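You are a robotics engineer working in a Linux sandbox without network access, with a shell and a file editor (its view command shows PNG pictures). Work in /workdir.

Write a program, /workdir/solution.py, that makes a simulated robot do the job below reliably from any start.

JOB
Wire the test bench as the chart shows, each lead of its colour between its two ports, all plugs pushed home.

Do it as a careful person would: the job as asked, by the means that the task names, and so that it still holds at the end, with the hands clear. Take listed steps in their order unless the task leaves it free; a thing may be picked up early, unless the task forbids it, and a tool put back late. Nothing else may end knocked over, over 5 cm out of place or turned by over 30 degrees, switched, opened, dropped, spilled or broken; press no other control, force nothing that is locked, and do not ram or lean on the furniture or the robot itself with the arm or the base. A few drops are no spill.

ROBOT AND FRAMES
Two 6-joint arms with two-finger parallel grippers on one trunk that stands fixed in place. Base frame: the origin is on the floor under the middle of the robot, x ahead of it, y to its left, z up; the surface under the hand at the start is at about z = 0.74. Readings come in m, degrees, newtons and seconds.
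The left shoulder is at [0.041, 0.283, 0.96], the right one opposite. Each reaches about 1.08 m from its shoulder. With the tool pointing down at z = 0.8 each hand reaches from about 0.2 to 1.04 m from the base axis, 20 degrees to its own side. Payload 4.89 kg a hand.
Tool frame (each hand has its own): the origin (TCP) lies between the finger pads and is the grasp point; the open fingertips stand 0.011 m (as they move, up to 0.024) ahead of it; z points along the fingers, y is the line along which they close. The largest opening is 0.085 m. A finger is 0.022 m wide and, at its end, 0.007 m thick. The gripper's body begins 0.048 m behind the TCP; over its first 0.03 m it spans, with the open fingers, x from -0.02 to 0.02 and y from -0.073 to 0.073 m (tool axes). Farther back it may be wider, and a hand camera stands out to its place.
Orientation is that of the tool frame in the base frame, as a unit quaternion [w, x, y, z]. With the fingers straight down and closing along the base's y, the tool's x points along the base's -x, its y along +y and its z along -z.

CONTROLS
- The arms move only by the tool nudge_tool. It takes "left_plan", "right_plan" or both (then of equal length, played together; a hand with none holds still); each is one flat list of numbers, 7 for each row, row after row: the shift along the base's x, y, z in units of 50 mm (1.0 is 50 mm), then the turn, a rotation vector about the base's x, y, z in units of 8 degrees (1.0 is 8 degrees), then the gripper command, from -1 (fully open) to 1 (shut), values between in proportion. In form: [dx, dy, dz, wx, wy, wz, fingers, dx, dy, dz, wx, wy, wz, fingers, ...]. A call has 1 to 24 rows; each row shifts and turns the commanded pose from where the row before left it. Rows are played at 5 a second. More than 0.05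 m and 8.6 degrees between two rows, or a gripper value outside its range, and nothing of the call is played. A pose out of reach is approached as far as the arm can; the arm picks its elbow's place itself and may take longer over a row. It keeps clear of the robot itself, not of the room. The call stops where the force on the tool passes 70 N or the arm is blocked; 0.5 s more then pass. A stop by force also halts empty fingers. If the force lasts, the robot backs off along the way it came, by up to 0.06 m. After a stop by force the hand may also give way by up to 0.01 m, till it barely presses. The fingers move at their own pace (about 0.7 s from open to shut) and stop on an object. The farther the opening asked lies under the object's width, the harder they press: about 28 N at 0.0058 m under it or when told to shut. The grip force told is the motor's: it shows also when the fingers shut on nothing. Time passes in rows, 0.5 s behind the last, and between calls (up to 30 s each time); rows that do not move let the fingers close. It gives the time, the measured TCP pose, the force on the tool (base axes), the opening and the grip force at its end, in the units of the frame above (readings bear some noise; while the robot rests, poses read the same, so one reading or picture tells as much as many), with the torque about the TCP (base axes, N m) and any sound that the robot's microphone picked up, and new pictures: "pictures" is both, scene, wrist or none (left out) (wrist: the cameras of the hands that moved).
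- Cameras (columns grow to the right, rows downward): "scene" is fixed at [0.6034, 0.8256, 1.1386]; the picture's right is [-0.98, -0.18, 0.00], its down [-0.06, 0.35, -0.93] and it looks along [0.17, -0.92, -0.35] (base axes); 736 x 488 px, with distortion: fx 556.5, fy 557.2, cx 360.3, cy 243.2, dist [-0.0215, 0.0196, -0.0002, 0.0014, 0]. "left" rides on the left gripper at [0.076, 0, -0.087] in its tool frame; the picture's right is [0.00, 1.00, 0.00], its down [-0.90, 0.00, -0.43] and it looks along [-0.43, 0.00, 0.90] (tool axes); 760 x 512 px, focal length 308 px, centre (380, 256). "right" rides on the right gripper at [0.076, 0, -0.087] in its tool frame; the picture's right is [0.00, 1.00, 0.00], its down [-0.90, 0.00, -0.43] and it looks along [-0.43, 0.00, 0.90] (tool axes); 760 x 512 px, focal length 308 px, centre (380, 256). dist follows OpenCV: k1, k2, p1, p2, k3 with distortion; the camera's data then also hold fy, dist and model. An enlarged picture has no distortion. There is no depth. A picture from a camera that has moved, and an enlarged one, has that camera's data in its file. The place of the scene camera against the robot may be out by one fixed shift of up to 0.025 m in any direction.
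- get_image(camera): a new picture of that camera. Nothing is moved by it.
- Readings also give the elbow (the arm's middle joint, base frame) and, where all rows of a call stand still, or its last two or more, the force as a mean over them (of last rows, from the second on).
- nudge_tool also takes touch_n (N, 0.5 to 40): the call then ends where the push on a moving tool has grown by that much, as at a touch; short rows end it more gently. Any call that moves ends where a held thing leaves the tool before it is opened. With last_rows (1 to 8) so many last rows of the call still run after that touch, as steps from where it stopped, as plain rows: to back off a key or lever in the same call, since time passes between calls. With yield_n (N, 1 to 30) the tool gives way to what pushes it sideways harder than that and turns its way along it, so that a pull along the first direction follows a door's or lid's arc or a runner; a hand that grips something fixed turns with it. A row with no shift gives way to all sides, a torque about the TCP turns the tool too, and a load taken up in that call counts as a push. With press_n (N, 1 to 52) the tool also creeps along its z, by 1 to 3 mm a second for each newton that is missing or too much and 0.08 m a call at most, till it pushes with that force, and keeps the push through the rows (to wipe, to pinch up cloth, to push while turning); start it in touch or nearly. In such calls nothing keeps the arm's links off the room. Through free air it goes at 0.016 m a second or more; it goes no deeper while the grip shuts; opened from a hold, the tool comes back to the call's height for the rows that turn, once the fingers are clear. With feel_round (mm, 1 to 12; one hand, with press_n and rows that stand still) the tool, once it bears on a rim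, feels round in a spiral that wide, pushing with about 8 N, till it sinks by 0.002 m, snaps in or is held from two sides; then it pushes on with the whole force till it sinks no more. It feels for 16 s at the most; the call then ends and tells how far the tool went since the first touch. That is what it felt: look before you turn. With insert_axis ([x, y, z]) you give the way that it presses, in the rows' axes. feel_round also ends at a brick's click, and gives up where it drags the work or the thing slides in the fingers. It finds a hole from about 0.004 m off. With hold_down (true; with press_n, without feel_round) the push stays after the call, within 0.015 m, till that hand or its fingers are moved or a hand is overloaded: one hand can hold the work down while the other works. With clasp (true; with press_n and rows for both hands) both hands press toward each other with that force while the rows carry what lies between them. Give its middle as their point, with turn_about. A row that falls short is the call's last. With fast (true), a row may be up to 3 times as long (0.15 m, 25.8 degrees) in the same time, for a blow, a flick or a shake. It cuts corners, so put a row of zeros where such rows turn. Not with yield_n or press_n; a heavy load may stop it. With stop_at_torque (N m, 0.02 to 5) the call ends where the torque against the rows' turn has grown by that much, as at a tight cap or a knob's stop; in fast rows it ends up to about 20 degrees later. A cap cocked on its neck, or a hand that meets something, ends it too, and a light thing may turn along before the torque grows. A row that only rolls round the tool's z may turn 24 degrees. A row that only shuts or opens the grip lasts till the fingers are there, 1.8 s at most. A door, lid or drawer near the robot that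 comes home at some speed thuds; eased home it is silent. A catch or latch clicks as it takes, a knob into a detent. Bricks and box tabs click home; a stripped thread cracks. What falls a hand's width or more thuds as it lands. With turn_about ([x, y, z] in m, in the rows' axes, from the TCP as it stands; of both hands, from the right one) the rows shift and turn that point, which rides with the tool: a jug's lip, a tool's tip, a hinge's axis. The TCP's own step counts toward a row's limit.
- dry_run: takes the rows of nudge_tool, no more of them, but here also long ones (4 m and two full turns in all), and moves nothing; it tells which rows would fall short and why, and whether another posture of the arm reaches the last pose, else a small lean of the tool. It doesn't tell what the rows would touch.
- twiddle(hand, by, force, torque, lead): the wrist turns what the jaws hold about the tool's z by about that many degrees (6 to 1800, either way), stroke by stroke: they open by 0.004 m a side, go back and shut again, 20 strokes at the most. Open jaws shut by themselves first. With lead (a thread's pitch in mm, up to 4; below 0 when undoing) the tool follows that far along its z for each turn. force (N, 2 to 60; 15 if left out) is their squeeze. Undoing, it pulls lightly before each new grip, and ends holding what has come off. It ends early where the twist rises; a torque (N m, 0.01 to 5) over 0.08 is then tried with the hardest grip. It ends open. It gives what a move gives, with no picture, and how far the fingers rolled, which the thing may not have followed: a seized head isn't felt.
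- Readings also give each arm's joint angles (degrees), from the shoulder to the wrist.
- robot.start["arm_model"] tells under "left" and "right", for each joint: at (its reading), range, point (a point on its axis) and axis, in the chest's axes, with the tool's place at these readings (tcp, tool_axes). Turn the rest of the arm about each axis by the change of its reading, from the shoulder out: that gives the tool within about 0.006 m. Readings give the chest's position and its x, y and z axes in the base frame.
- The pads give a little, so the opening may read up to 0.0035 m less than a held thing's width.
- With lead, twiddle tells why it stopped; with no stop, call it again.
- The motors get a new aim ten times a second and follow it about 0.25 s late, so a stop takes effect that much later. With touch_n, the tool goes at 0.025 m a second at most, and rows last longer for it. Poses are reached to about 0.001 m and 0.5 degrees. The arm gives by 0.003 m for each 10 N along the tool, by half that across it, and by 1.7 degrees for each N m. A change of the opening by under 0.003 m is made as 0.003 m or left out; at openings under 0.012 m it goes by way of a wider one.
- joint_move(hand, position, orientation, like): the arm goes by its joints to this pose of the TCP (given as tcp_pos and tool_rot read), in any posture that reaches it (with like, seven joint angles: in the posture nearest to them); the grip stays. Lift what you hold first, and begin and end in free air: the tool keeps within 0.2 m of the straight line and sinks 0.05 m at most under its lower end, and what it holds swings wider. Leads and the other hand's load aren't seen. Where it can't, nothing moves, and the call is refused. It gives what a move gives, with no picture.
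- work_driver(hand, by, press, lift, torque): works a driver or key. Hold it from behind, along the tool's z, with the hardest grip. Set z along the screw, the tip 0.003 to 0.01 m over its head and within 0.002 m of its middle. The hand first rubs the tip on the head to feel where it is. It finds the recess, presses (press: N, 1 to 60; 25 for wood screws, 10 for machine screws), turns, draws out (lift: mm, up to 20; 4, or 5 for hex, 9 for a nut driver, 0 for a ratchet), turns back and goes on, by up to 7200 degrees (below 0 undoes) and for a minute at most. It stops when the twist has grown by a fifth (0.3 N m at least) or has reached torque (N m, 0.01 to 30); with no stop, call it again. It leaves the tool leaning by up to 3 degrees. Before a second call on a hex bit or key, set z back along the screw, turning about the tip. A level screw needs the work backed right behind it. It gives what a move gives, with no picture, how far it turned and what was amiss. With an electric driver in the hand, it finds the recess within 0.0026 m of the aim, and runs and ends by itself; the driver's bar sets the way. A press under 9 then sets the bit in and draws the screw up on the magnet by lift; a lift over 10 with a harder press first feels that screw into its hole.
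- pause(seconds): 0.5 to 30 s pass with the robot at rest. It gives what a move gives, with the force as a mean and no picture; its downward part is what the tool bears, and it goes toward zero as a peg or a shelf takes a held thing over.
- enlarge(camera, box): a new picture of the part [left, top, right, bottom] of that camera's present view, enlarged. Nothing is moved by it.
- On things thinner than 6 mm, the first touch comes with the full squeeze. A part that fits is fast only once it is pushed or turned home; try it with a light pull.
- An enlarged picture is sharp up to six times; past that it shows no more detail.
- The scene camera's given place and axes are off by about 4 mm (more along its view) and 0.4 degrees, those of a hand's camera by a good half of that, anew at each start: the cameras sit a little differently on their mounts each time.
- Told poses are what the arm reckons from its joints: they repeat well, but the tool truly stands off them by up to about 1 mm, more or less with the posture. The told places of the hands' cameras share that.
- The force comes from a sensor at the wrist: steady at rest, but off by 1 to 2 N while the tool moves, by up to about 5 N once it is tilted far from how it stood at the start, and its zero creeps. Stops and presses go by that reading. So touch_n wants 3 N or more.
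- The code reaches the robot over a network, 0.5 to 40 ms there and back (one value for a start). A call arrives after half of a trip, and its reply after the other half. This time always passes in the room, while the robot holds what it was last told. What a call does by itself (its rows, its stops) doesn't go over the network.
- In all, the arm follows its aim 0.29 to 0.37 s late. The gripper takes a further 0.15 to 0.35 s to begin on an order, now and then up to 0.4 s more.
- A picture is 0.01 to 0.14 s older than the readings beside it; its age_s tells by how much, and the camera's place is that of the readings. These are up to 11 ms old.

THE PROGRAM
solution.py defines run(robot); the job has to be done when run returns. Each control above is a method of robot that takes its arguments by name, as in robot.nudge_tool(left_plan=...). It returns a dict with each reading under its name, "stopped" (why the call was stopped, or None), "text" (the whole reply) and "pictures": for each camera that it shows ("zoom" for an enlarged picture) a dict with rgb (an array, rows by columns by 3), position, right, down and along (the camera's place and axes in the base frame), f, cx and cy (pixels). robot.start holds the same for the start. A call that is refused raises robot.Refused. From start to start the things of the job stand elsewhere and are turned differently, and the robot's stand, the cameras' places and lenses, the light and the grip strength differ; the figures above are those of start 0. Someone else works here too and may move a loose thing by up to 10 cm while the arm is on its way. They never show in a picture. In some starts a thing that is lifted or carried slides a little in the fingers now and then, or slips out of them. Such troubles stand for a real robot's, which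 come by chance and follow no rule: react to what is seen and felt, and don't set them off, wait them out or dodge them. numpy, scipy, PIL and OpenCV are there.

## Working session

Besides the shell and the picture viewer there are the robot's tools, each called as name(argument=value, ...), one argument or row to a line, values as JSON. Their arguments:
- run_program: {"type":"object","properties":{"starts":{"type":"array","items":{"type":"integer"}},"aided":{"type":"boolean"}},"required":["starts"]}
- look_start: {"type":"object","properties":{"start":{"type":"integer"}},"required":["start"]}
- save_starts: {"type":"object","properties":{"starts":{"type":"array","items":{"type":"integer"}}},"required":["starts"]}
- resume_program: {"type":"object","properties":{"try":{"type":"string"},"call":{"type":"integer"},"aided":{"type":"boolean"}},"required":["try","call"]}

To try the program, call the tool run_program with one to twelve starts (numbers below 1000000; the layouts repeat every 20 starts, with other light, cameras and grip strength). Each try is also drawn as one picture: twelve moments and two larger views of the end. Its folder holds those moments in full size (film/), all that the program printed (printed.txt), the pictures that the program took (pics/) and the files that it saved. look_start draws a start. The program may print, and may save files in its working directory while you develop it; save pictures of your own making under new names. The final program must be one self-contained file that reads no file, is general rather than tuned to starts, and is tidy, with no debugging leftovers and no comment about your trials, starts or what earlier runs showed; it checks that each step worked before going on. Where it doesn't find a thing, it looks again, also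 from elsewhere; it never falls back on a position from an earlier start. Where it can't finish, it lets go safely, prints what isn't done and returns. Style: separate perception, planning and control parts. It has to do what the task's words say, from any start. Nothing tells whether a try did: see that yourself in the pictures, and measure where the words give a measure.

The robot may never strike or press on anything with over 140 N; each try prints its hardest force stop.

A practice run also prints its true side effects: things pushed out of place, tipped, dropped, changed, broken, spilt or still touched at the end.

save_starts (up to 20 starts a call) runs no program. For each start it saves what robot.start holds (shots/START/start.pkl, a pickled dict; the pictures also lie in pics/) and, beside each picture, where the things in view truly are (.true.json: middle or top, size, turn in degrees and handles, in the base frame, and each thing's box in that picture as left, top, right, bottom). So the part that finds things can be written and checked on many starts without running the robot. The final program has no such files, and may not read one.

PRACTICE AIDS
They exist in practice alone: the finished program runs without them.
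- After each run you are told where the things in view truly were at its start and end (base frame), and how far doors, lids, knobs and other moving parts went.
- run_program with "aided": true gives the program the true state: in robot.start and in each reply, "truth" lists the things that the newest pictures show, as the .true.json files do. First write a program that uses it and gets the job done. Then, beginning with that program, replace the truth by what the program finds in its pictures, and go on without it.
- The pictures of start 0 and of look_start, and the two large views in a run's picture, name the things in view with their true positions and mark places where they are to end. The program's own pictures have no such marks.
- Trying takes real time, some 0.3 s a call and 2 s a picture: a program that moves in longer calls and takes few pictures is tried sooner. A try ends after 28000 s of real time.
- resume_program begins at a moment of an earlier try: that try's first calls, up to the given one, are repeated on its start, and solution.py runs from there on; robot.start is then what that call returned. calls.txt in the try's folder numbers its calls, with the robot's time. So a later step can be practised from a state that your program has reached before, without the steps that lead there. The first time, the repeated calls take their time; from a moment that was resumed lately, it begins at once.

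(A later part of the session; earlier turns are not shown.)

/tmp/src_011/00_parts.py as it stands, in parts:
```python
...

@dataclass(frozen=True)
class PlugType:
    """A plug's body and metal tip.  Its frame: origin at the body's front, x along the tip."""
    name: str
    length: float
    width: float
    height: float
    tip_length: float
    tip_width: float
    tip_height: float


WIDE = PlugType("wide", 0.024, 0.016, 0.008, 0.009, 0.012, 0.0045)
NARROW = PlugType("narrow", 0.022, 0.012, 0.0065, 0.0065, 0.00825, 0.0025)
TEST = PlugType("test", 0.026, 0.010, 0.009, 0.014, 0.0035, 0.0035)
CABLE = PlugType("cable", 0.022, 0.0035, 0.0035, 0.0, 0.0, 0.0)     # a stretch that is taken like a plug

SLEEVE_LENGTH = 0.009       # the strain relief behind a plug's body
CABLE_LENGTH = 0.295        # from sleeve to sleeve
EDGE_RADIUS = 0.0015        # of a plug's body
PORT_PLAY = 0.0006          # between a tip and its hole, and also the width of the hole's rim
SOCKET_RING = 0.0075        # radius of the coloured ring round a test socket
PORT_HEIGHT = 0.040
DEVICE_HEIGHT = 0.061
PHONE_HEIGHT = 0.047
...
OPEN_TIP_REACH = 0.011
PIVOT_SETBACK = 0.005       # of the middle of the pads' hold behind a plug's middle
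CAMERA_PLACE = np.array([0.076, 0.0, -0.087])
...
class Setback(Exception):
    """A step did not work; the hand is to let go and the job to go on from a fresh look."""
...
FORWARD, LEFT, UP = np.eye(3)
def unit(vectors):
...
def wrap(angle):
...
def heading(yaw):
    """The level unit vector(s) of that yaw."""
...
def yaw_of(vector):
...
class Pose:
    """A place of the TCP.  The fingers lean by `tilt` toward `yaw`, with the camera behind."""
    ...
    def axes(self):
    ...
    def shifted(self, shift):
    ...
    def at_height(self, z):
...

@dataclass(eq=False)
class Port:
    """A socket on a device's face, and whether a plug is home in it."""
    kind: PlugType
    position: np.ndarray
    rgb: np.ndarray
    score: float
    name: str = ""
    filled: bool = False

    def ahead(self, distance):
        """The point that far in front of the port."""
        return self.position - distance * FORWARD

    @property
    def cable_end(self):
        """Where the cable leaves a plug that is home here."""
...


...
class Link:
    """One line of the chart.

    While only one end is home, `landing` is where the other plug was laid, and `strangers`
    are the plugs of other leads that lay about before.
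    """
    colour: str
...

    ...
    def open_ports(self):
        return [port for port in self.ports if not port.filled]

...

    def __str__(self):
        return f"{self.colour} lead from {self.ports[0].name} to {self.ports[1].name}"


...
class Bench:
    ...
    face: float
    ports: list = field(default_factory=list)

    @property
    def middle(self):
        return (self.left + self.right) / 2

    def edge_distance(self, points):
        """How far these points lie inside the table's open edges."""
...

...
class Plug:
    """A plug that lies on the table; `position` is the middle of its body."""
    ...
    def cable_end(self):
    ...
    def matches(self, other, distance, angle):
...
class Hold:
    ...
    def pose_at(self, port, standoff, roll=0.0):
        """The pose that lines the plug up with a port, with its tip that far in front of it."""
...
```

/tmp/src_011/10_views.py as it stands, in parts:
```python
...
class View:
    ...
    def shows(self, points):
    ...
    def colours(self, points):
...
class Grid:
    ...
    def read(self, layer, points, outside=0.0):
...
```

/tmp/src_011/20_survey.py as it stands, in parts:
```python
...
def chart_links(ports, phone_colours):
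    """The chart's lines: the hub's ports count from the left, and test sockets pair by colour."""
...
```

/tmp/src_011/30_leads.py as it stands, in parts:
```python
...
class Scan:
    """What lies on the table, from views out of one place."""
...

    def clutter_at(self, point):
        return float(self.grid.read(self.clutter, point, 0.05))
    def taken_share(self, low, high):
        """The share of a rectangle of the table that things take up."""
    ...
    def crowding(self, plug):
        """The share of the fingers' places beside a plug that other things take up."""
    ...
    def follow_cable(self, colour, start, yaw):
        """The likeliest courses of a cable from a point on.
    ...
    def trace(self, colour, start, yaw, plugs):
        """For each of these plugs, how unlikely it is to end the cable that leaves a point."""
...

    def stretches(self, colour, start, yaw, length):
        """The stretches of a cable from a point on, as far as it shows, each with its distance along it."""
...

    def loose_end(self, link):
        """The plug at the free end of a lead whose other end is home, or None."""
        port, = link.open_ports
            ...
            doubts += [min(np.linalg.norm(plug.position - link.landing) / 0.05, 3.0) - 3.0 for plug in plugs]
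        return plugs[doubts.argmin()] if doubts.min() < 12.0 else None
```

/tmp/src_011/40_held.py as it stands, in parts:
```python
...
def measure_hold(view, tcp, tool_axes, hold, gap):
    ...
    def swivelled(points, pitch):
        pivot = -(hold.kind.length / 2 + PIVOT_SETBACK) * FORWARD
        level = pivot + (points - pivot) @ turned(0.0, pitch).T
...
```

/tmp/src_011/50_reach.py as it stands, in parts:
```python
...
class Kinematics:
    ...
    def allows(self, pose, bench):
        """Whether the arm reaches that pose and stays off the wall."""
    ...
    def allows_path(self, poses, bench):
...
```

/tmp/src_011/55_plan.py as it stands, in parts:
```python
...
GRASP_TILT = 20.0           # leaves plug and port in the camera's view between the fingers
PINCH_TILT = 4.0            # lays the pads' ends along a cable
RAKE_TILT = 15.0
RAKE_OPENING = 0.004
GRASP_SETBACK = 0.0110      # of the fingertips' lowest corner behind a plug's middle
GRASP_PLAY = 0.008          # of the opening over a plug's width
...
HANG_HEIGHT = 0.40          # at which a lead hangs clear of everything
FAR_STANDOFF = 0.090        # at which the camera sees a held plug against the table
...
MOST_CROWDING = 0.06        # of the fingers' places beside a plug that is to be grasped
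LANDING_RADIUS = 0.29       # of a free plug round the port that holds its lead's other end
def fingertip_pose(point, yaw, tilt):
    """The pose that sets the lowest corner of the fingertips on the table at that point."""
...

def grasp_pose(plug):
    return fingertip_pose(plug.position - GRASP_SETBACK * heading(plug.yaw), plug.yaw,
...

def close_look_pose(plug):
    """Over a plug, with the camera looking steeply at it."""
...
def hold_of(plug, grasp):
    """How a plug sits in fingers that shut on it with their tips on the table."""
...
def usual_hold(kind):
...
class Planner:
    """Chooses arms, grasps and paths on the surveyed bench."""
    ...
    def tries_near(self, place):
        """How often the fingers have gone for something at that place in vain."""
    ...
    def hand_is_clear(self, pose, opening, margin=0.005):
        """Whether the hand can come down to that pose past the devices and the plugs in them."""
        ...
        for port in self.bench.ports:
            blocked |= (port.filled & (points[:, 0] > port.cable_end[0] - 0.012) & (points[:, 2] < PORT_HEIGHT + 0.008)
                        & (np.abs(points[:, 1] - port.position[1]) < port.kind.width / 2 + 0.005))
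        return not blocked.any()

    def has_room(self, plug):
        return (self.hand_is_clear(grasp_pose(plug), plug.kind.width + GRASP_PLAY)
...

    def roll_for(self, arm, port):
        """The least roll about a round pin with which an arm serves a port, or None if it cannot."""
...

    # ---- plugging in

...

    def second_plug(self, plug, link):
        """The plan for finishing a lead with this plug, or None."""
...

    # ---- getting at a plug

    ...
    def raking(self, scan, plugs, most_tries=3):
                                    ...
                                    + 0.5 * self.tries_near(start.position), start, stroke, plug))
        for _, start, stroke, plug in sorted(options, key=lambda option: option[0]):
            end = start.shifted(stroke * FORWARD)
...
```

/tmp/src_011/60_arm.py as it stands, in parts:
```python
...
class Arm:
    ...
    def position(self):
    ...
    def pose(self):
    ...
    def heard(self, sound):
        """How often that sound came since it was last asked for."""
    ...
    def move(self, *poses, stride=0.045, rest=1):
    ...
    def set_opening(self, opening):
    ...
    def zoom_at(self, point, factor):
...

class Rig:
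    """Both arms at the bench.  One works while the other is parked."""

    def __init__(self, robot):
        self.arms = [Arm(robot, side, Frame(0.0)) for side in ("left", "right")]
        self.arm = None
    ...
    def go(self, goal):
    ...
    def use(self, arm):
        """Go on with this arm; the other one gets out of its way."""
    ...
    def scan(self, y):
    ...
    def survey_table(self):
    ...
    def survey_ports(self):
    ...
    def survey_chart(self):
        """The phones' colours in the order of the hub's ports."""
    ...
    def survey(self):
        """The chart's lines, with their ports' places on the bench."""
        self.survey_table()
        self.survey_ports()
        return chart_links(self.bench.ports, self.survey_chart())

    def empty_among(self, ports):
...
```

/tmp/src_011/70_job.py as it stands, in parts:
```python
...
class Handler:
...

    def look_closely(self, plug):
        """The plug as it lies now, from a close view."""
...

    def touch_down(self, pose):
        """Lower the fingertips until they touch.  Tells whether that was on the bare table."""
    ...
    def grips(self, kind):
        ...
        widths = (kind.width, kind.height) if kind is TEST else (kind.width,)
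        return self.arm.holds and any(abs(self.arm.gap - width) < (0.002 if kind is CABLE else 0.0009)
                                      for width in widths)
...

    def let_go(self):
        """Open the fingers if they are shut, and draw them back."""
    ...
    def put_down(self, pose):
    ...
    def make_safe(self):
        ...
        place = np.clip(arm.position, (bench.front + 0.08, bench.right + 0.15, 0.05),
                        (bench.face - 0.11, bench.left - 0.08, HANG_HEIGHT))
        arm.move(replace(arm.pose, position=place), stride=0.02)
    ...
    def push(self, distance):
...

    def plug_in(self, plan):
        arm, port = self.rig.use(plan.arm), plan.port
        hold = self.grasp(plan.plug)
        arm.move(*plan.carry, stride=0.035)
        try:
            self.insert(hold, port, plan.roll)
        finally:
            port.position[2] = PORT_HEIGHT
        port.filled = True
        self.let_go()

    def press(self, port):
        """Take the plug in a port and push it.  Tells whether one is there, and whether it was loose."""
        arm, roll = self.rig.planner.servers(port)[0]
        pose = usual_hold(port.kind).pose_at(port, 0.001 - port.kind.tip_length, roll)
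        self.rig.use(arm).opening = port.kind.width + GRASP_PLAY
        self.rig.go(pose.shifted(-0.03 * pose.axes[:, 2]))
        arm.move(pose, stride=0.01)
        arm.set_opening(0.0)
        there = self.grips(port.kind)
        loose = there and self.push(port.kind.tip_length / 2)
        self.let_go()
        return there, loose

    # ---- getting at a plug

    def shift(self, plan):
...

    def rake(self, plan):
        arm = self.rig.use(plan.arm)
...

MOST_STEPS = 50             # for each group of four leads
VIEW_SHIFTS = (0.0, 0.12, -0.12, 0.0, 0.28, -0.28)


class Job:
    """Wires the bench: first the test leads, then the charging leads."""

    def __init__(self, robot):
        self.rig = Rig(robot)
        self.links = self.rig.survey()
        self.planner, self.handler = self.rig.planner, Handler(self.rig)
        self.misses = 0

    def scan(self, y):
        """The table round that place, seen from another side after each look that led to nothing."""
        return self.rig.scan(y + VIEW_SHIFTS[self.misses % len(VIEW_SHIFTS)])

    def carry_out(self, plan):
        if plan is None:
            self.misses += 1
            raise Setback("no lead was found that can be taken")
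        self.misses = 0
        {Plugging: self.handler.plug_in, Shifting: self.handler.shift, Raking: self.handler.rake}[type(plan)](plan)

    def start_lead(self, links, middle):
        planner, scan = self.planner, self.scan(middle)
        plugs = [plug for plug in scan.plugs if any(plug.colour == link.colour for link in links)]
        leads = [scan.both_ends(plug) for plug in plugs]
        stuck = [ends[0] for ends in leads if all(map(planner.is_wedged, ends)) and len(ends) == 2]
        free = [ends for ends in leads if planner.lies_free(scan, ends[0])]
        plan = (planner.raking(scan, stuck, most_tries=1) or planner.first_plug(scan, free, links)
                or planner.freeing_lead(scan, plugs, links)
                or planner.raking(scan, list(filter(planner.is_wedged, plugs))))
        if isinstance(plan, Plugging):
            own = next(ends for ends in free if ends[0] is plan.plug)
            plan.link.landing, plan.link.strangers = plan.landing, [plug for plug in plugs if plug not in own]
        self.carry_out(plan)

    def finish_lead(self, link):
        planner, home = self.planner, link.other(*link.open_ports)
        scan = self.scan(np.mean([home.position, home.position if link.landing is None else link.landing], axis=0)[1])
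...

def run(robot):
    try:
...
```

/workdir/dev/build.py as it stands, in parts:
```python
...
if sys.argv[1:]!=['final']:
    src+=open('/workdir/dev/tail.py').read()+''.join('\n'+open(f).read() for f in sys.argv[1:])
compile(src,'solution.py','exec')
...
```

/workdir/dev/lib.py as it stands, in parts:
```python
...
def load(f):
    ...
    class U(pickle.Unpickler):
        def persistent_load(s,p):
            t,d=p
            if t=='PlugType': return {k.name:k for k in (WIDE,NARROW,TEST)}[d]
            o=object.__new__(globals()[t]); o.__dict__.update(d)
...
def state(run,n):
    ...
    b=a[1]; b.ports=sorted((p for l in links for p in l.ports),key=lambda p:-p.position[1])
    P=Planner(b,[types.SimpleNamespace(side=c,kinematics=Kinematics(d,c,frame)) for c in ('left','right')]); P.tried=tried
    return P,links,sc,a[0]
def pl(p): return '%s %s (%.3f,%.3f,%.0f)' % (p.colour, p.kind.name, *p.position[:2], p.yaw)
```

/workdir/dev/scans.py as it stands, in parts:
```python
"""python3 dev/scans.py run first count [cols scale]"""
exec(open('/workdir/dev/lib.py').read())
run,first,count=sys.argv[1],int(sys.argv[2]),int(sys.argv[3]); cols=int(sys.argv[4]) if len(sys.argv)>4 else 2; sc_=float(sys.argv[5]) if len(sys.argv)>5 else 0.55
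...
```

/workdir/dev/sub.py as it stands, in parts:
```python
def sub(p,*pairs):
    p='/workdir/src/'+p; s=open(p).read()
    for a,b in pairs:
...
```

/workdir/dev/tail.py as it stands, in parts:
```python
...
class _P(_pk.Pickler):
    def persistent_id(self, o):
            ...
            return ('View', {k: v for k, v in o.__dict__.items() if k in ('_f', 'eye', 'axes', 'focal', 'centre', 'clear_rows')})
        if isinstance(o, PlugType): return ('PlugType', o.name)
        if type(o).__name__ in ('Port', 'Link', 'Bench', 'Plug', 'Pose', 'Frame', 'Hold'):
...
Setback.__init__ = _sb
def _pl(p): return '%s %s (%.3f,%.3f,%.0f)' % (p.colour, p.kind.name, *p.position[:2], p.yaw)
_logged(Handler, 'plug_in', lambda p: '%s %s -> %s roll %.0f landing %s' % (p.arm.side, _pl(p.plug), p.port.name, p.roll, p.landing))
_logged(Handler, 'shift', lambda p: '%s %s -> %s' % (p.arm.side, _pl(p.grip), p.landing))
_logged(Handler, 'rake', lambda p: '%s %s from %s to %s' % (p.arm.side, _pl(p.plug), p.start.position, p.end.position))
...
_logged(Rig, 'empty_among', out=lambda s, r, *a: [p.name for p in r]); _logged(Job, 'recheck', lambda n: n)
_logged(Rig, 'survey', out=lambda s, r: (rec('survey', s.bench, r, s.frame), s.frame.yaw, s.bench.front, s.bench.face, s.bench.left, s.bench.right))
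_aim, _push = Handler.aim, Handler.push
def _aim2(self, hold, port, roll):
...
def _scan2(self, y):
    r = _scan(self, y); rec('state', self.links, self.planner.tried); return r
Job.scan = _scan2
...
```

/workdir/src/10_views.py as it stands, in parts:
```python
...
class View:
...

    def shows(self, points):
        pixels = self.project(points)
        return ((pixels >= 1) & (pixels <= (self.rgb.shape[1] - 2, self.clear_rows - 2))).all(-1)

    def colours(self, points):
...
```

```bash
cd /workdir; cat > /tmp/e.py <<'E'
exec(open('/workdir/dev/sub.py').read())
sub('00_parts.py',
('CABLE = PlugType("cable", 0.022, 0.0035, 0.0035, 0.0, 0.0, 0.0)     # a stretch that is taken like a plug\n',''),
('CABLE_LENGTH = 0.295        # from sleeve to sleeve\n','CABLE_LENGTH = 0.295        # from sleeve to sleeve\nLEAD_SPAN = 0.33            # from plug to plug of a lead that lies stretched out\n'),
("PIVOT_SETBACK = 0.005       # of the middle of the pads' hold behind a plug's middle","PIVOT_SETBACK = 0.018       # of the middle of the pads' hold behind a plug's front"),
('''    """A socket on a device's face, and whether a plug is home in it."""''','''    """A socket on a device's face.  Once a plug is home in it, `seat` is the arm and pose that left it there."""'''),
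('    filled: bool = False\n','    seat: tuple = None\n'),
('''    """One line of the chart.

    While only one end is home, `landing` is where the other plug was laid, and `strangers`
    are the plugs of other leads that lay about before.
    """''','''    """One line of the chart.

    While only one end is home, `landing` is where the other plug was laid, and `strangers`
    are the plugs of other leads that lay about before.
    """'''),
('return [port for port in self.ports if not port.filled]','return [port for port in self.ports if not port.seat]'),
('''    def __str__(self):
        return f"{self.colour} lead''','''    def covers(self, points, margin=0.0):
        """Whether any of these points of the table lies under the loop that the wired lead makes."""
        low, high = sorted(port.position[1] for port in self.ports)
        depth = 0.43 * np.sqrt(CABLE_LENGTH ** 2 - (high - low) ** 2)
        return bool(np.any((points[..., 0] > self.ports[0].cable_end[0] - depth - margin)
                           & (np.abs(points[..., 1] - (low + high) / 2) < (high - low) / 2 + 0.01 + margin)))

    def __str__(self):
        return f"{self.colour} lead'''),
('    ports: list = field(default_factory=list)\n\n    @property\n    def middle','    ports: list = field(default_factory=list)\n    links: list = field(default_factory=list)\n\n    @property\n    def middle'),
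('''@dataclass
class Hold:''','''@dataclass(eq=False)
class Lead:
    """A loose lead, by the one or two plugs that were found of it."""
    plugs: list

    @property
    def line(self):
        """Points along the lead, taken as straight."""
        first, last = self.plugs[0], self.plugs[-1]
        return np.linspace(first.position, first.point(-LEAD_SPAN) if first is last else last.position, 18)


@dataclass
class Hold:'''))
sub('40_held.py',('pivot = -(hold.kind.length / 2 + PIVOT_SETBACK) * FORWARD','pivot = -PIVOT_SETBACK * FORWARD'))
sub('30_leads.py',
(between('30_leads.py','    def stretches(','    def loose_end('),'''    def course(self, plug, length):
        """Points of the cable behind a plug, as far as it shows within that length."""
        for covered, courses, _, costs in self.follow_cable(plug.colour, plug.cable_end, plug.yaw + 180.0):
            if covered > length or costs.min() > 14.0:
                break
            course = courses[costs.argmin()]
        return course[self.grid.read(self.masks[plug.colour], course) > 0.5]

    def leads(self, colours):
        """The loose leads of these colours."""
        plugs = sorted((plug for plug in self.plugs if plug.colour in colours), key=lambda plug: -plug.score)
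        pairs = []
        for plug in plugs:
            others = [other for other in plugs if other is not plug and other.colour == plug.colour
                      and (other.kind is TEST or other.kind is not plug.kind)]
            if plug.kind is TEST:
                pairs += [(2.0 - plug.score - other.score, plug, other) for other in others]
            elif others:
                pairs += zip(self.trace(plug.colour, plug.cable_end, plug.yaw + 180.0, others),
                             itertools.repeat(plug), others)
        leads = []
        for doubt, *ends in sorted(pairs, key=lambda pair: pair[0]):
            if doubt < 12.0 and all(end in plugs for end in ends):
                leads.append(Lead(ends))
                plugs = [plug for plug in plugs if plug not in ends]
        return leads + [Lead([plug]) for plug in plugs if plug.score > 0.6]

'''),
('''        return plugs[doubts.argmin()] if doubts.min() < 12.0 else None''','''        least, second = np.sort(np.append(doubts, 30.0))[:2]
        return plugs[doubts.argmin()] if least < min(12.0, second - 4.0) else None'''),
('''        """The plug at the free end of a lead whose other end is home, or None."""''','''        """The plug at the free end of a lead whose other end is home, or None if that is in doubt."""'''))
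sub('60_arm.py',
('''        """The chart's lines, with their ports' places on the bench."""
        self.survey_table()
        self.survey_ports()
        return chart_links(self.bench.ports, self.survey_chart())''','''        """Find the ports, and the chart's lines between them."""
        self.survey_table()
        self.survey_ports()
        self.bench.links = chart_links(self.bench.ports, self.survey_chart())'''),
('\n\n\n\nclass Rig','\n\n\nclass Rig'))

P='55_plan.py'
sub(P,
(between(P,'PINCH_TILT','RAKE_TILT'),"UPRIGHT_TILT = 4.0          # keeps the camera over the devices\n"),
("GRASP_SETBACK = 0.0110      # of the fingertips' lowest corner behind a plug's middle","GRASP_SETBACK = 0.0238      # of the fingertips' lowest corner behind a plug's front"),
(between(P,'def grasp_pose','def close_look_pose'),'''def grasp_pose(plug, tilt=GRASP_TILT):
    return fingertip_pose(plug.point(-GRASP_SETBACK), plug.yaw, tilt)


'''),
(between(P,'@dataclass\nclass Plugging','@dataclass\nclass Raking'),'''@dataclass
class Plugging:
    """A plug's way into its port, from the table or, with no `plug`, out of that same port.

    For a lead's first plug, `landing` is where the other one comes to lie.
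    """
    arm: object
    plug: Plug
    link: Link
    port: Port
    roll: float
    carry: list
    landing: np.ndarray = None


@dataclass
class Clearing:
    """A lead is lifted by one plug and laid out elsewhere."""
    arm: object
    plug: Plug
    carry: list


'''),
('''            blocked |= (port.filled & (points[:, 0] > port.cable_end[0] - 0.012) & (points[:, 2] < PORT_HEIGHT + 0.008)
                        & (np.abs(points[:, 1] - port.position[1]) < port.kind.width / 2 + 0.005))
''','''            if port.seat:
                blocked |= ((points[:, 0] > port.cable_end[0] - 0.012) & (points[:, 2] < PORT_HEIGHT + 0.008)
                            & (np.abs(points[:, 1] - port.position[1]) < port.kind.width / 2 + 0.005))
'''),
(between(P,'    def has_room','    def roll_for'),'''    def has_room(self, plug, tilt=GRASP_TILT):
        return (self.hand_is_clear(grasp_pose(plug, tilt), plug.kind.width + GRASP_PLAY)
                and self.bench.edge_distance(plug.point(-GRASP_SETBACK)) > 0.002)

    def lies_free(self, scan, plug, tilt=GRASP_TILT, most_crowding=MOST_CROWDING):
        return scan.crowding(plug) < most_crowding and self.tries_near(plug.position) < 2 and self.has_room(plug, tilt)

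    def can_grasp(self, arm, plug, tilt=GRASP_TILT):
        return all(arm.kinematics.allows(pose, self.bench) for pose in (grasp_pose(plug, tilt), close_look_pose(plug)))

'''),
(between(P,'    # ---- plugging in','    def second_plug'),'''    # ---- laying a lead out

    def hang_pose(self, arm, pose, slack):
        """That pose, or one within `slack` of it, raised so that a lead hangs clear; or None."""
        inward = unit(arm.kinematics.points[0] - pose.position)
        for nearer, lower in itertools.product(np.arange(0.0, slack + 0.001, 0.025), (0.0, 0.02, 0.04)):
            raised = pose.shifted(nearer * inward).at_height(HANG_HEIGHT - lower)
            if arm.kinematics.allows(raised, self.bench):
                return raised
        return None

    def laying(self, arm, start, landing, goal):
        """The poses that lift a lead clear from the hold at `start` and lay it from `landing` toward `goal`."""
        way = unit((goal.position - landing) * (1.0, 1.0, 0.0))
        yaw = yaw_of(way)
        middle = start.position - 0.12 * heading(start.yaw)
        middle[0] = np.clip(middle[0], self.bench.front + 0.08, self.bench.front + 0.16)
        middle[1] = np.clip(middle[1], self.bench.right + 0.33, self.bench.left - 0.12)
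        top = self.hang_pose(arm, Pose(middle, start.yaw, start.tilt), 0.2)
        hang = self.hang_pose(arm, Pose(landing + 0.06 * way, yaw, start.tilt), 0.05)
        if top is None or hang is None:
            return None
        descent = [Pose(landing + along * way, yaw + (1.0 - share) * wrap(goal.yaw - yaw), start.tilt,
                        (1.0 - share) * goal.roll).at_height(height)
                   for along, height, share in ((0.09, 0.30, 1.0), (0.155, 0.19, 1.0), (0.21, 0.11, 0.6))]
        carry = [start.shifted(0.07 * UP), top, hang, *descent, goal]
        return carry if arm.kinematics.allows_path(carry, self.bench) else None

    def landing_cost(self, scan, plug):
        """How bad a place this is for a plug that lands only roughly where it should."""
        overhang = 0.045 - self.bench.edge_distance(plug.position + 0.055 * heading(plug.yaw))
        if overhang > 0.03 or not self.has_room(plug):
            return np.inf
        return 4.0 * scan.clutter_at(plug.position) + 15.0 * max(overhang, 0.0) + 0.3 * self.tries_near(plug.position)

    def landings(self, scan, link, port):
        """The best places for the free plug of a lead whose other end goes into `port`, each with its cost."""
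        other, options = link.other(port), []
        servers = self.servers(other)
        for yaw in np.sign(other.position[1] - port.position[1]) * np.arange(101.0, 132.0, 5.0):
            plug = Plug(link.colour, other.kind, port.cable_end * (1, 1, 0) + LANDING_RADIUS * heading(yaw), yaw, 1.0)
            cost = self.landing_cost(scan, plug) + 0.004 * abs(abs(yaw) - 120.0)
            if cost < np.inf and any(self.can_grasp(arm, plug) for arm, _ in servers):
                options.append((cost, plug.position))
        return sorted(options, key=lambda option: option[0])[:5]

    # ---- plugging in

    def first_plug(self, scan, leads, links, harmless=False):
        """The best plan for starting one of these leads, or None; if `harmless`, its loop is to cover no other.

        A phone's plug is never the first, since it cannot be drawn out again without dragging the phone.
        """
        options = []
        for link, port in ((link, port) for link in links for port in link.ports if port.kind is not NARROW):
            for lead in leads:
                covered = sum(link.covers(other.line) for other in leads if other is not lead)
                plugs = [plug for plug in lead.plugs if (plug.colour, plug.kind) == (link.colour, port.kind)
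                         and not (harmless and covered) and self.lies_free(scan, plug)]
                for (cost, landing), plug in itertools.product(plugs and self.landings(scan, link, port), plugs):
                    cost += (0.3 * covered - 4.0 * lead.line[:, 0].mean() + 10.0 * scan.crowding(plug)
                             + 0.5 * (1.0 - plug.score + self.tries_near(plug.position)) - 0.3 * len(lead.plugs))
                    options.append((cost, plug, link, port, landing))
        for _, plug, link, port, landing in sorted(options, key=lambda option: option[0]):
            for arm, roll in self.servers(port):
                goal = usual_hold(port.kind).pose_at(port, FAR_STANDOFF, roll)
                carry = self.can_grasp(arm, plug) and self.laying(arm, grasp_pose(plug), landing, goal)
                if carry:
                    return Plugging(arm, plug, link, port, roll, carry, landing)
        return None

    def fresh_start(self, scan, link):
        """A plan that draws a half-wired lead's plug out, lays the lead anew and plugs it in again; or None."""
        port = link.other(*link.open_ports)
        arm, seated = port.seat
        roll = self.roll_for(arm, port) or 0.0
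        goal = usual_hold(port.kind).pose_at(port, FAR_STANDOFF, roll)
        for _, landing in self.landings(scan, link, port) * (port.kind is not NARROW):
            carry = self.laying(arm, seated.shifted(-0.04 * FORWARD), landing, goal)
            if carry:
                return Plugging(arm, None, link, port, roll, carry, landing)
        return None

'''),
(between(P,'    # ---- getting at a plug','        for _, start, stroke, plug in sorted'),'''    # ---- getting leads out of the way

    def resting_places(self, scan, plug, lead):
        """Where a lead that is held by this plug can be laid clear of all loops, best first.

        Each place is the two plugs as they will lie, the held one first.
        """
        bench, options = self.bench, []
        others = np.array([other.position for other in scan.plugs if other not in lead.plugs]).reshape(-1, 1, 3)
        for x, y, yaw in itertools.product(bench.front + np.arange(0.04, 0.15, 0.015),
                                           np.arange(bench.right + 0.12, bench.left - 0.03, 0.04),
                                           (-100.0, -90.0, -80.0, 80.0, 90.0, 100.0)):
            held = replace(plug, position=np.array([x, y, 0.0]), yaw=yaw)
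            free = Plug(plug.colour, {WIDE: NARROW, NARROW: WIDE, TEST: TEST}[plug.kind],
                        held.point(-LEAD_SPAN), -yaw, 1.0)
            line = Lead([held, free]).line
            if free.position[1] < bench.right + 0.12 or any(link.covers(line, 0.02) for link in bench.links):
                continue
            gaps = np.linalg.norm(others - line, axis=-1).min(1)
            cost = (self.landing_cost(scan, free) + 3.0 * scan.clutter_at(held.position)
                    + 4.0 * np.mean([scan.clutter_at(point) for point in line])
                    + 15.0 * (0.045 - gaps).clip(0).sum() + 0.3 * np.linalg.norm(line.mean(0) - lead.line.mean(0)))
            if cost < np.inf:
                options.append((cost, [held, free]))
        return [place for _, place in sorted(options, key=lambda option: option[0])]

    def clearing(self, scan, leads, links, most_crowding=MOST_CROWDING):
        """A plan that lays one of these leads where it is in no loop's way and can be started; or None."""
        options = [(10.0 * scan.crowding(plug) - lead.line[:, 0].mean() + 0.02 * (plug.kind is NARROW)
                    + self.tries_near(plug.position), plug, lead) for lead in leads for plug in lead.plugs
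                   if self.lies_free(scan, plug, UPRIGHT_TILT, most_crowding)]
        for _, plug, lead in sorted(options, key=lambda option: option[0]):
            arms = [arm for arm in self.arms if self.can_grasp(arm, plug, UPRIGHT_TILT)]
            for (held, free), arm in itertools.product(self.resting_places(scan, plug, lead)[:40], arms):
                carry = self.laying(arm, grasp_pose(plug, UPRIGHT_TILT), free.position, grasp_pose(held, UPRIGHT_TILT))
                if carry and self.first_plug(scan, [Lead([held, free])], links):
                    return Clearing(arm, plug, carry)
        return None

    def raking(self, scan, leads):
        """A plan that draws a plug of these leads away from the devices where it is too near for the hand."""
        options = []
        for plug in (plug for lead in leads for plug in lead.plugs):
            if plug.position[0] < self.bench.face - 0.075 or self.has_room(plug) or self.tries_near(plug.position) > 2:
                continue
            for point in (plug.position, *scan.course(plug, 0.15)):
                along = np.linalg.norm(point - plug.position)
                behind = point[0] + (0.006 if along else plug.kind.width / 2 + 0.004)
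                corner = np.array([min(behind, self.bench.face - 0.027), point[1], 0.0])
                stroke = self.bench.face - 0.075 - along / 3 - corner[0]
                under = scan.taken_share(corner + (0.001, -0.011, 0.0), corner + (0.022, 0.011, 0.0))
                swept = scan.taken_share(corner + (stroke - 0.025, -0.03, 0.0), corner + (-0.018, 0.03, 0.0))
                start = fingertip_pose(corner, 0.0, RAKE_TILT)
                if stroke < -0.005 and self.hand_is_clear(start, RAKE_OPENING, margin=0.003):
                    options.append((100.0 * (behind - corner[0]) + 3.0 * along + 3.0 * under + 3.0 * swept
                                    + 0.5 * self.tries_near(start.position), start, stroke, plug))
'''))
s=open('/workdir/src/'+P).read().rstrip('\n')+'''

    def toward_start(self, scan, leads, links, tidy):
        """The next move toward starting one of these leads, or None.

        If `tidy`, leads that would be left under a loop are got out of the way first.
        """
        in_the_way = [lead for lead in leads if tidy and any(link.covers(lead.line) for link in links)]
        return (self.first_plug(scan, leads, links, harmless=True) or self.clearing(scan, in_the_way, links)
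                or self.raking(scan, in_the_way) or self.first_plug(scan, leads, links)
                or self.clearing(scan, leads, links) or self.raking(scan, leads))
'''
open('/workdir/src/'+P,'w').write(s)
E
python3 /tmp/e.py
```

```text
(no output)
```

```bash
cd /workdir; cat > /tmp/e.py <<'E'
exec(open('/workdir/dev/sub.py').read())
P='55_plan.py'
sub(P,
('''    """A lead is lifted by one plug and laid out elsewhere."""
    arm: object
    plug: Plug
    carry: list
''','''    """A lead is lifted by one plug and laid out elsewhere.  If `rough`, cables may lie beside that plug."""
    arm: object
    plug: Plug
    carry: list
    rough: bool
'''),
('def clearing(self, scan, leads, links, most_crowding=MOST_CROWDING):','def clearing(self, scan, leads, links, rough=False):'),
('UPRIGHT_TILT, most_crowding)]','UPRIGHT_TILT, rough)]'),
('return Clearing(arm, plug, carry)','return Clearing(arm, plug, carry, rough)'),
('''tilt=GRASP_TILT, most_crowding=MOST_CROWDING):
        return scan.crowding(plug) < most_crowding and self.tries_near(plug.position) < 2 and self.has_room(plug, tilt)''',
'''tilt=GRASP_TILT, rough=False):
        return ((rough or scan.crowding(plug) < MOST_CROWDING) and self.tries_near(plug.position) < 2 + 2 * rough
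                and self.has_room(plug, tilt))'''),
('''or self.clearing(scan, leads, links) or self.raking(scan, leads))''','''or self.clearing(scan, leads, links) or self.raking(scan, leads)
                or self.clearing(scan, leads, links, rough=True))'''))
J='70_job.py'
sub(J,
(between(J,'    def look_closely','    def touch_down'),'''    def look_closely(self, plug, rough):
        """The plug as it lies now, from a close view."""
        self.rig.go(close_look_pose(plug))
        scan = Scan([self.arm.zoom_at(plug.position, 2.8)], self.rig.bench,
                    plug.position - 0.05, plug.position + 0.05, 0.0003)
        seen = next((seen for seen in scan.plugs if seen.matches(plug, 0.012, 25.0)), None)
        if seen is None:
            raise Setback("the plug no longer lies where it was seen")
        if scan.crowding(seen) > MOST_CROWDING and not rough:
            raise Setback("something lies in the fingers' way")
        return seen

'''),
(between(J,'        return self.arm.holds and any(','    def let_go'),'''        return self.arm.holds and any(abs(self.arm.gap - width) < 0.0009 for width in widths)

    def grasp(self, plug, tilt=GRASP_TILT, rough=False):
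        arm, tried = self.arm, self.rig.planner.tried
        tried.append(plug.position)
        arm.opening = plug.kind.width + GRASP_PLAY
        plug = self.look_closely(plug, rough)
        if not self.touch_down(grasp_pose(plug, tilt)) and not rough:
            raise Setback("the fingers came down on something")
        arm.set_opening(0.0)
        if not self.grips(plug.kind):
            self.let_go()
            raise Setback("the fingers did not get a proper hold")
        tried.pop()
        return hold_of(plug, arm.pose)

    def grasp_in(self, port):
        """Take the plug in a port as it was left there.  Tells whether it is still there."""
        arm, pose = port.seat
        self.rig.use(arm).opening = port.kind.width + GRASP_PLAY
        self.rig.go(pose.shifted(-0.06 * pose.axes[:, 2]))
        arm.move(pose, stride=0.012)
        arm.set_opening(0.0)
        if not self.grips(port.kind):
            port.seat = None
            self.let_go()
        return bool(port.seat)

    def draw_out(self, link, port):
        if not self.grasp_in(port):
            raise Setback(f"the plug has left {port.name}")
        self.arm.shift(-0.04 * FORWARD, stride=0.002)
        if not self.arm.heard("pop") and not self.grips(port.kind):
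            raise Setback(f"the plug stayed in {port.name}")
        port.seat = None
        return replace(usual_hold(port.kind), colour=link.colour)

'''),
('(bench.face - 0.11, bench.left - 0.08, HANG_HEIGHT))','(bench.face - 0.16, bench.left - 0.08, HANG_HEIGHT))'),
(between(J,'    def plug_in','    def rake'),'''    def plug_in(self, plan):
        arm, port = self.rig.use(plan.arm), plan.port
        hold = self.grasp(plan.plug) if plan.plug else self.draw_out(plan.link, port)
        arm.move(*plan.carry, stride=0.035)
        try:
            self.insert(hold, port, plan.roll)
        finally:
            port.position[2] = PORT_HEIGHT
        port.seat = arm, arm.pose
        self.let_go()

    def press(self, port):
        """Push the plug in a port once more.  Tells whether it had come loose or out."""
        loose = not self.grasp_in(port) or self.push(port.kind.tip_length / 2)
        self.let_go()
        return loose

    # ---- getting leads out of the way

    def clear(self, plan):
        arm = self.rig.use(plan.arm)
        self.grasp(plan.plug, UPRIGHT_TILT, plan.rough)
        arm.move(*plan.carry[:-1], stride=0.035)
        self.put_down(plan.carry[-1])

'''),
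(between(J,'MOST_STEPS = 50','def run(robot)'),'''MOST_STEPS = 50             # for each group of four leads
MOST_TIDYING = 9            # of those steps, the ones that get leads out from under the loops to come
VIEW_SHIFTS = (0.0, 0.12, -0.12, 0.0, 0.28, -0.28)


class Job:
    """Wires the bench: first the test leads, then the charging leads."""

    def __init__(self, robot):
        self.rig = Rig(robot)
        self.planner, self.handler = self.rig.planner, Handler(self.rig)
        self.misses = self.tidyings = 0

    def scan(self, y):
        """The table round that place, seen from another side after each look that led to nothing."""
        return self.rig.scan(y + VIEW_SHIFTS[self.misses % len(VIEW_SHIFTS)])

    def carry_out(self, plan):
        if not plan:
            self.misses += 1
            raise Setback("no plug was found that can be taken")
        self.misses = 0
        self.tidyings += not isinstance(plan, Plugging)
        {Plugging: self.handler.plug_in, Clearing: self.handler.clear, Raking: self.handler.rake}[type(plan)](plan)

    def start_lead(self, links, middle):
        scan = self.scan(middle)
        leads = scan.leads([link.colour for link in links])
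        plan = self.planner.toward_start(scan, leads, links, tidy=self.tidyings < MOST_TIDYING)
        if isinstance(plan, Plugging):
            plan.link.landing = plan.landing
            plan.link.strangers = [plug for lead in leads if plan.plug not in lead.plugs for plug in lead.plugs]
        self.carry_out(plan)

    def finish_lead(self, link):
        planner, home = self.planner, link.other(*link.open_ports)
        scan = self.scan((home.position[1] + link.landing[1]) / 2)
        plug = scan.loose_end(link)
        plan = plug and planner.lies_free(scan, plug) and planner.second_plug(plug, link)
        if not plan and (plug or self.misses):
            planner.tried.append(link.landing)
            plan = planner.fresh_start(scan, link)
            link.landing = plan.landing if plan else link.landing
        self.carry_out(plan or plug and planner.raking(scan, [Lead([plug])]))

    def pops_heard(self):
        return sum(arm.heard("pop") for arm in self.rig.arms)

    def recheck(self, pops):
        """Look which plugs have come out; feel for more while that does not account for the pops heard."""
        filled = [port for port in self.rig.bench.ports if port.seat]
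        for port in self.rig.empty_among(filled):
            port.seat, pops = None, pops - 1
        for port in filled:
            if port.seat and pops > 0:
                pops -= self.handler.press(port)

    def step(self, links):
        pops = self.pops_heard()
        started = [link for link in self.rig.bench.links if len(link.open_ports) == 1]
        if pops:
            self.recheck(pops)
        elif started:
            self.finish_lead(started[self.misses // 2 % len(started)])
        else:
            self.start_lead([link for link in links if link.open_ports],
                            np.mean([port.position[1] for link in links for port in link.ports]))

    def attempt(self, action, *arguments):
        """Carry out an action, and after a setback get the hand empty and clear of the table."""
        for _ in range(4):
            try:
                action(*arguments)
                return
            except Setback as setback:
                print(f"Setback: {setback}.")
                action, arguments = self.handler.make_safe, ()

    def wire(self, links):
        self.misses = self.tidyings = 0
        for _ in range(MOST_STEPS):
            if self.misses < 2 * len(VIEW_SHIFTS) and any(link.open_ports for link in links):
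                self.attempt(self.step, links)

    def run(self):
        """Do the job.  Returns the chart's lines that are not wired."""
        self.rig.survey()
        links = self.rig.bench.links
        for _ in range(3):
            self.wire([link for link in links if link.colour != "white"])
            self.wire([link for link in links if link.colour == "white"])
            self.attempt(self.recheck, self.pops_heard())
            if not any(link.open_ports for link in links):
                break
        self.attempt(self.rig.park, self.rig.arm)
        return [link for link in links if link.open_ports]


'''))
t=open('/workdir/dev/tail.py').read()
t=t.replace("def _pl(p): return '%s","def _pl(p): return 'RESET' if p is None else '%s")
t=t.replace("_logged(Handler, 'shift', lambda p: '%s %s -> %s' % (p.arm.side, _pl(p.grip), p.landing))","_logged(Handler, 'clear', lambda p: '%s %s -> %s yaw %.0f rough %s' % (p.arm.side, _pl(p.plug), p.carry[-1].position[:2], p.carry[-1].yaw, p.rough))")
t=t.replace("rec('survey', s.bench, r, s.frame)","rec('survey', s.bench, None, s.frame)").replace("rec('state', self.links, self.planner.tried)","rec('state', self.rig.bench.links, self.planner.tried)")
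t=t.replace("        if isinstance(o, PlugType)","        if isinstance(o, Arm): return ('Arm', o.side)\n        if isinstance(o, PlugType)")
t=t.replace("_aim, _push =","_ts = Planner.toward_start\ndef _ts2(self, scan, leads, *a, **k):\n    t = _tm.process_time(); r = _ts(self, scan, leads, *a, **k); log('PLAN', type(r).__name__, [len(l.plugs) for l in leads], '%.1fs' % (_tm.process_time() - t)); return r\nPlanner.toward_start = _ts2\n_aim, _push =")
open('/workdir/dev/tail.py','w').write(t)
t=open('/workdir/dev/lib.py').read()
t=t.replace("            if t=='PlugType'","            if t=='Arm': return d\n            if t=='PlugType'")
t=t.replace("P.tried=tried\n","P.tried=tried; b.links=links\n    for p in b.ports:\n        if getattr(p,'filled',0): p.seat=('left',None)\n        if p.seat: p.seat=(P.arms[p.seat[0]=='right'],p.seat[1])\n")
open('/workdir/dev/lib.py','w').write(t)
E
python3 /tmp/e.py; python3 dev/build.py; cat > /tmp/t.py <<'E'
exec(open('/workdir/dev/lib.py').read())
ims=[]
for run,k in [(f'011_start{s}',k) for s in (0,8,14,16) for k in (0,1)]:
    ns=[int(os.path.basename(f)[:4]) for f in recs(run,'scan')]
    n=ns[0] if k==0 else ns[8+(run[-1] in '86')]
    P,links,sc,vs=state(run,n); ls=links[4:] if k==0 else links[:4]
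    t=time.time(); leads=sc.leads([l.colour for l in ls]); t1=time.time()-t
    plan=P.toward_start(sc,leads,ls,True)
    print(run,n,[len(l.plugs) for l in leads],[any(k.covers(l.line) for k in ls) for l in leads],type(plan).__name__,plan.arm.side,pl(plan.plug),'%.1f %.1f'%(t1,time.time()-t))
    im=draw_scan(sc,vs,0.45); px=draw_scan.px
    if hasattr(plan,'carry'):
        for a,b in zip(plan.carry,plan.carry[1:]): cv2.line(im,px(a.position),px(b.position),(0,255,0),1)
    ims.append(text(im,run+' '+type(plan).__name__))
sheet(ims,2)
E
python3 /tmp/t.py
```

```text
2018 lines
011_start0 8 [2, 2, 2, 2] [False, True, True, True] Clearing right blue test (0.852,-0.468,-87) 0.0 0.9
011_start0 104 [2, 2, 2, 2] [True, True, True, False] Clearing left white wide (0.849,0.274,90) 4.3 5.4
011_start8 8 [2, 2, 2, 2] [False, True, True, False] Clearing right yellow test (0.857,-0.076,89) 0.0 0.9
011_start8 116 [2, 2, 2, 2] [True, True, False, False] Clearing right white narrow (0.823,-0.163,-82) 4.0 13.0
011_start14 8 [2, 2, 2, 2] [False, True, True, False] Clearing right yellow test (0.845,-0.184,92) 0.0 0.7
011_start14 104 [2, 2, 2, 2] [True, True, True, False] Clearing left white wide (0.842,0.388,89) 4.5 5.4
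011_start16 6 [2, 2, 2, 2] [False, True, True, False] Clearing left blue test (0.848,-0.520,-91) 0.0 0.9
011_start16 106 [2, 2, 2, 2] [False, True, True, False] Clearing left white wide (0.829,0.150,94) 4.4 5.4
```

View /tmp/a.png

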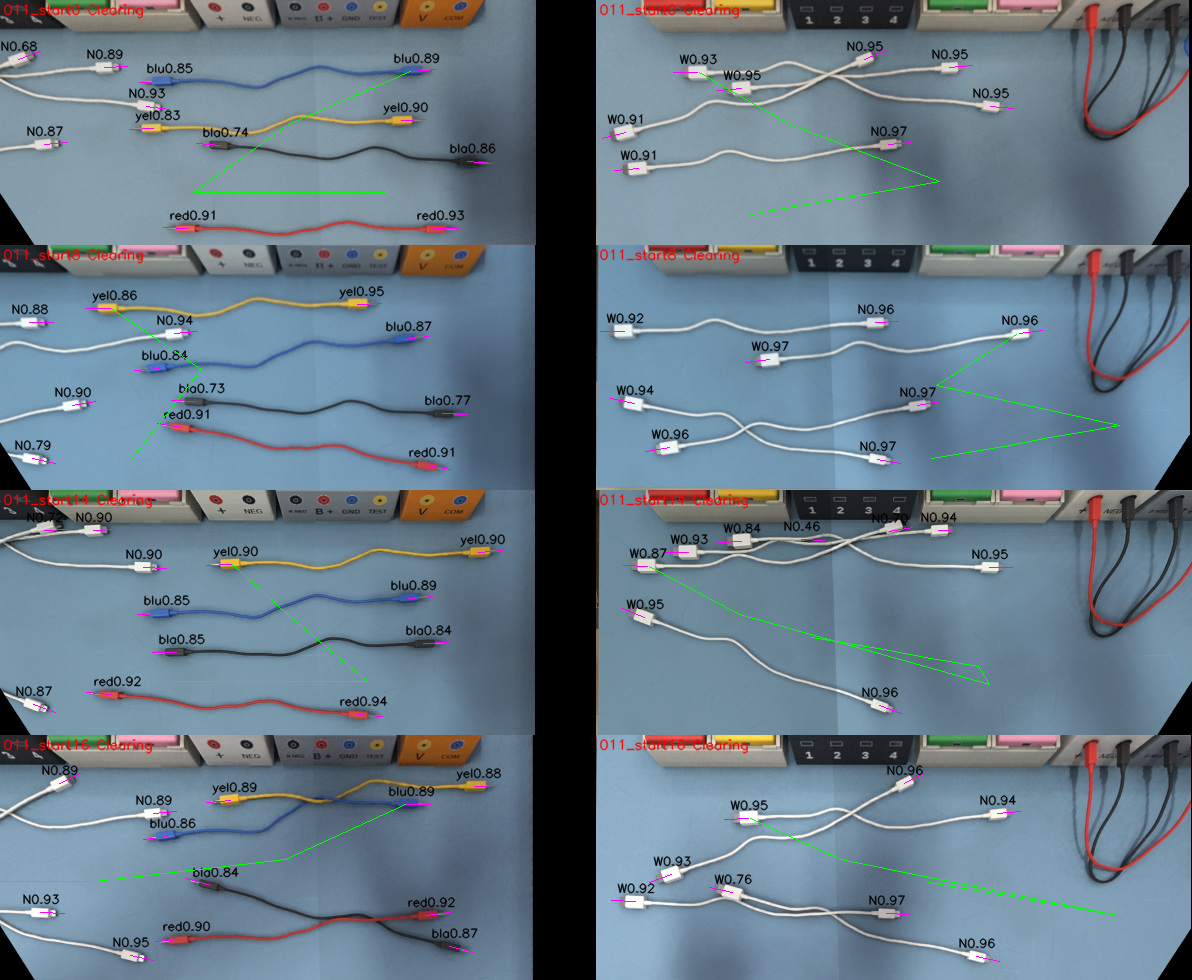

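```bash
cd /workdir; cat > /tmp/e.py <<'E'
exec(open('/workdir/dev/sub.py').read())
P='55_plan.py'
sub(P,
('''    def first_plug(self, scan, leads, links, harmless=False):
        """The best plan for starting one of these leads, or None; if `harmless`, its loop is to cover no other.
''','''    def traps(self, link, lead):
        """Whether a link's loop would keep a lead from being taken.

        A test lead can be drawn out by an end that lies free, but under a phone's loop a lead drags the phone.
        """
        loops = [other for other in self.bench.links if other is link or not other.open_ports]
        return link.covers(lead.line) and (link.colour == "white" or not any(
            self.has_room(plug) and not any(loop.covers(plug.position, 0.02) for loop in loops) for plug in lead.plugs))

    def first_plug(self, scan, leads, links, harmless=False):
        """The best plan for starting one of these leads, or None; if `harmless`, its loop is to trap no other.
'''),
('''                covered = sum(link.covers(other.line) for other in leads if other is not lead)
                plugs = [plug for plug in lead.plugs if (plug.colour, plug.kind) == (link.colour, port.kind)
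                         and not (harmless and covered) and self.lies_free(scan, plug)]
''','''                covered = [other for other in leads if other is not lead and link.covers(other.line)]
                plugs = [plug for plug in lead.plugs if (plug.colour, plug.kind) == (link.colour, port.kind)
                         and self.lies_free(scan, plug)]
                if harmless and any(self.traps(link, other) for other in covered):
                    continue
'''),
('(0.3 * covered - 4.0','(0.3 * len(covered) - 4.0'),
('''            if free.position[1] < bench.right + 0.12 or any(link.covers(line, 0.02) for link in bench.links):
''','''            if (free.position[1] < bench.right + 0.12 or not scan.shows(line + 0.03 * heading(yaw))
                    or not scan.shows(free.point(0.04)) or any(link.covers(line, 0.02) for link in bench.links)):
'''),
('if tidy and any(link.covers(lead.line) for link in links)]','if tidy and any(self.traps(link, lead) for link in links)]'),
('leads that would be left under a loop are got','leads that a loop would trap are got'))
sub('30_leads.py',
('''    def clutter_at(self, point):''','''    def shows(self, points):
        return bool(np.all(self.grid.read(self.valid.astype(np.float32), points) > 0.5))

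    def clutter_at(self, point):'''),
('''            others = [other for other in plugs if other is not plug and other.colour == plug.colour
                      and (other.kind is TEST or other.kind is not plug.kind)]
''','''            others = [other for other in plugs if other is not plug and other.colour == plug.colour
                      and other.kind is not WIDE]
'''),
('            elif others:\n','            elif plug.kind is WIDE and others:\n'))
E
python3 /tmp/e.py; python3 dev/build.py; python3 /tmp/t.py
cat > dev/x_reset.py <<'E'
_fl = Job.finish_lead
_done = set()
def _fl2(self, link):
    if link not in _done:
        _done.add(link)
        scan = self.scan((link.other(*link.open_ports).position[1] + link.landing[1]) / 2)
        plan = self.planner.fresh_start(scan, link)
        if plan:
            link.landing = plan.landing
            return self.carry_out(plan)
        log('NO RESET')
    return _fl(self, link)
def run(robot, _r=run):
    if abs(robot.start['left_tcp_pos'][0] - 0.6179) < 0.002 and abs(robot.start['left_tcp_pos'][1] - 0.2055) < 0.002: Job.finish_lead = _fl2
    _r(robot)
E
python3 dev/build.py dev/x_reset.py
```

```text
2033 lines
011_start0 8 [2, 2, 2, 2] [False, True, True, True] Plugging right blue test (0.852,-0.468,-87) 0.0 0.5
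011_start0 104 [2, 2, 2, 2] [True, True, True, False] Clearing left white wide (0.849,0.274,90) 2.3 3.7
011_start8 8 [2, 2, 2, 2] [False, True, True, False] Clearing right yellow test (0.857,-0.076,89) 0.0 0.8
011_start8 116 [2, 2, 2, 2] [True, True, False, False] Clearing left white wide (0.827,0.364,90) 2.1 3.5
011_start14 8 [2, 2, 2, 2] [False, True, True, False] Plugging right yellow test (0.845,-0.184,92) 0.0 0.6
011_start14 104 [2, 2, 2, 2] [True, True, True, False] Clearing left white wide (0.842,0.388,89) 2.3 3.3
011_start16 6 [2, 2, 2, 2] [False, True, True, False] Raking left yellow test (0.853,-0.285,96) 0.0 0.5
011_start16 106 [2, 2, 2, 2] [False, True, False, True] Clearing left white wide (0.829,0.150,94) 2.3 3.5
2049 lines
```

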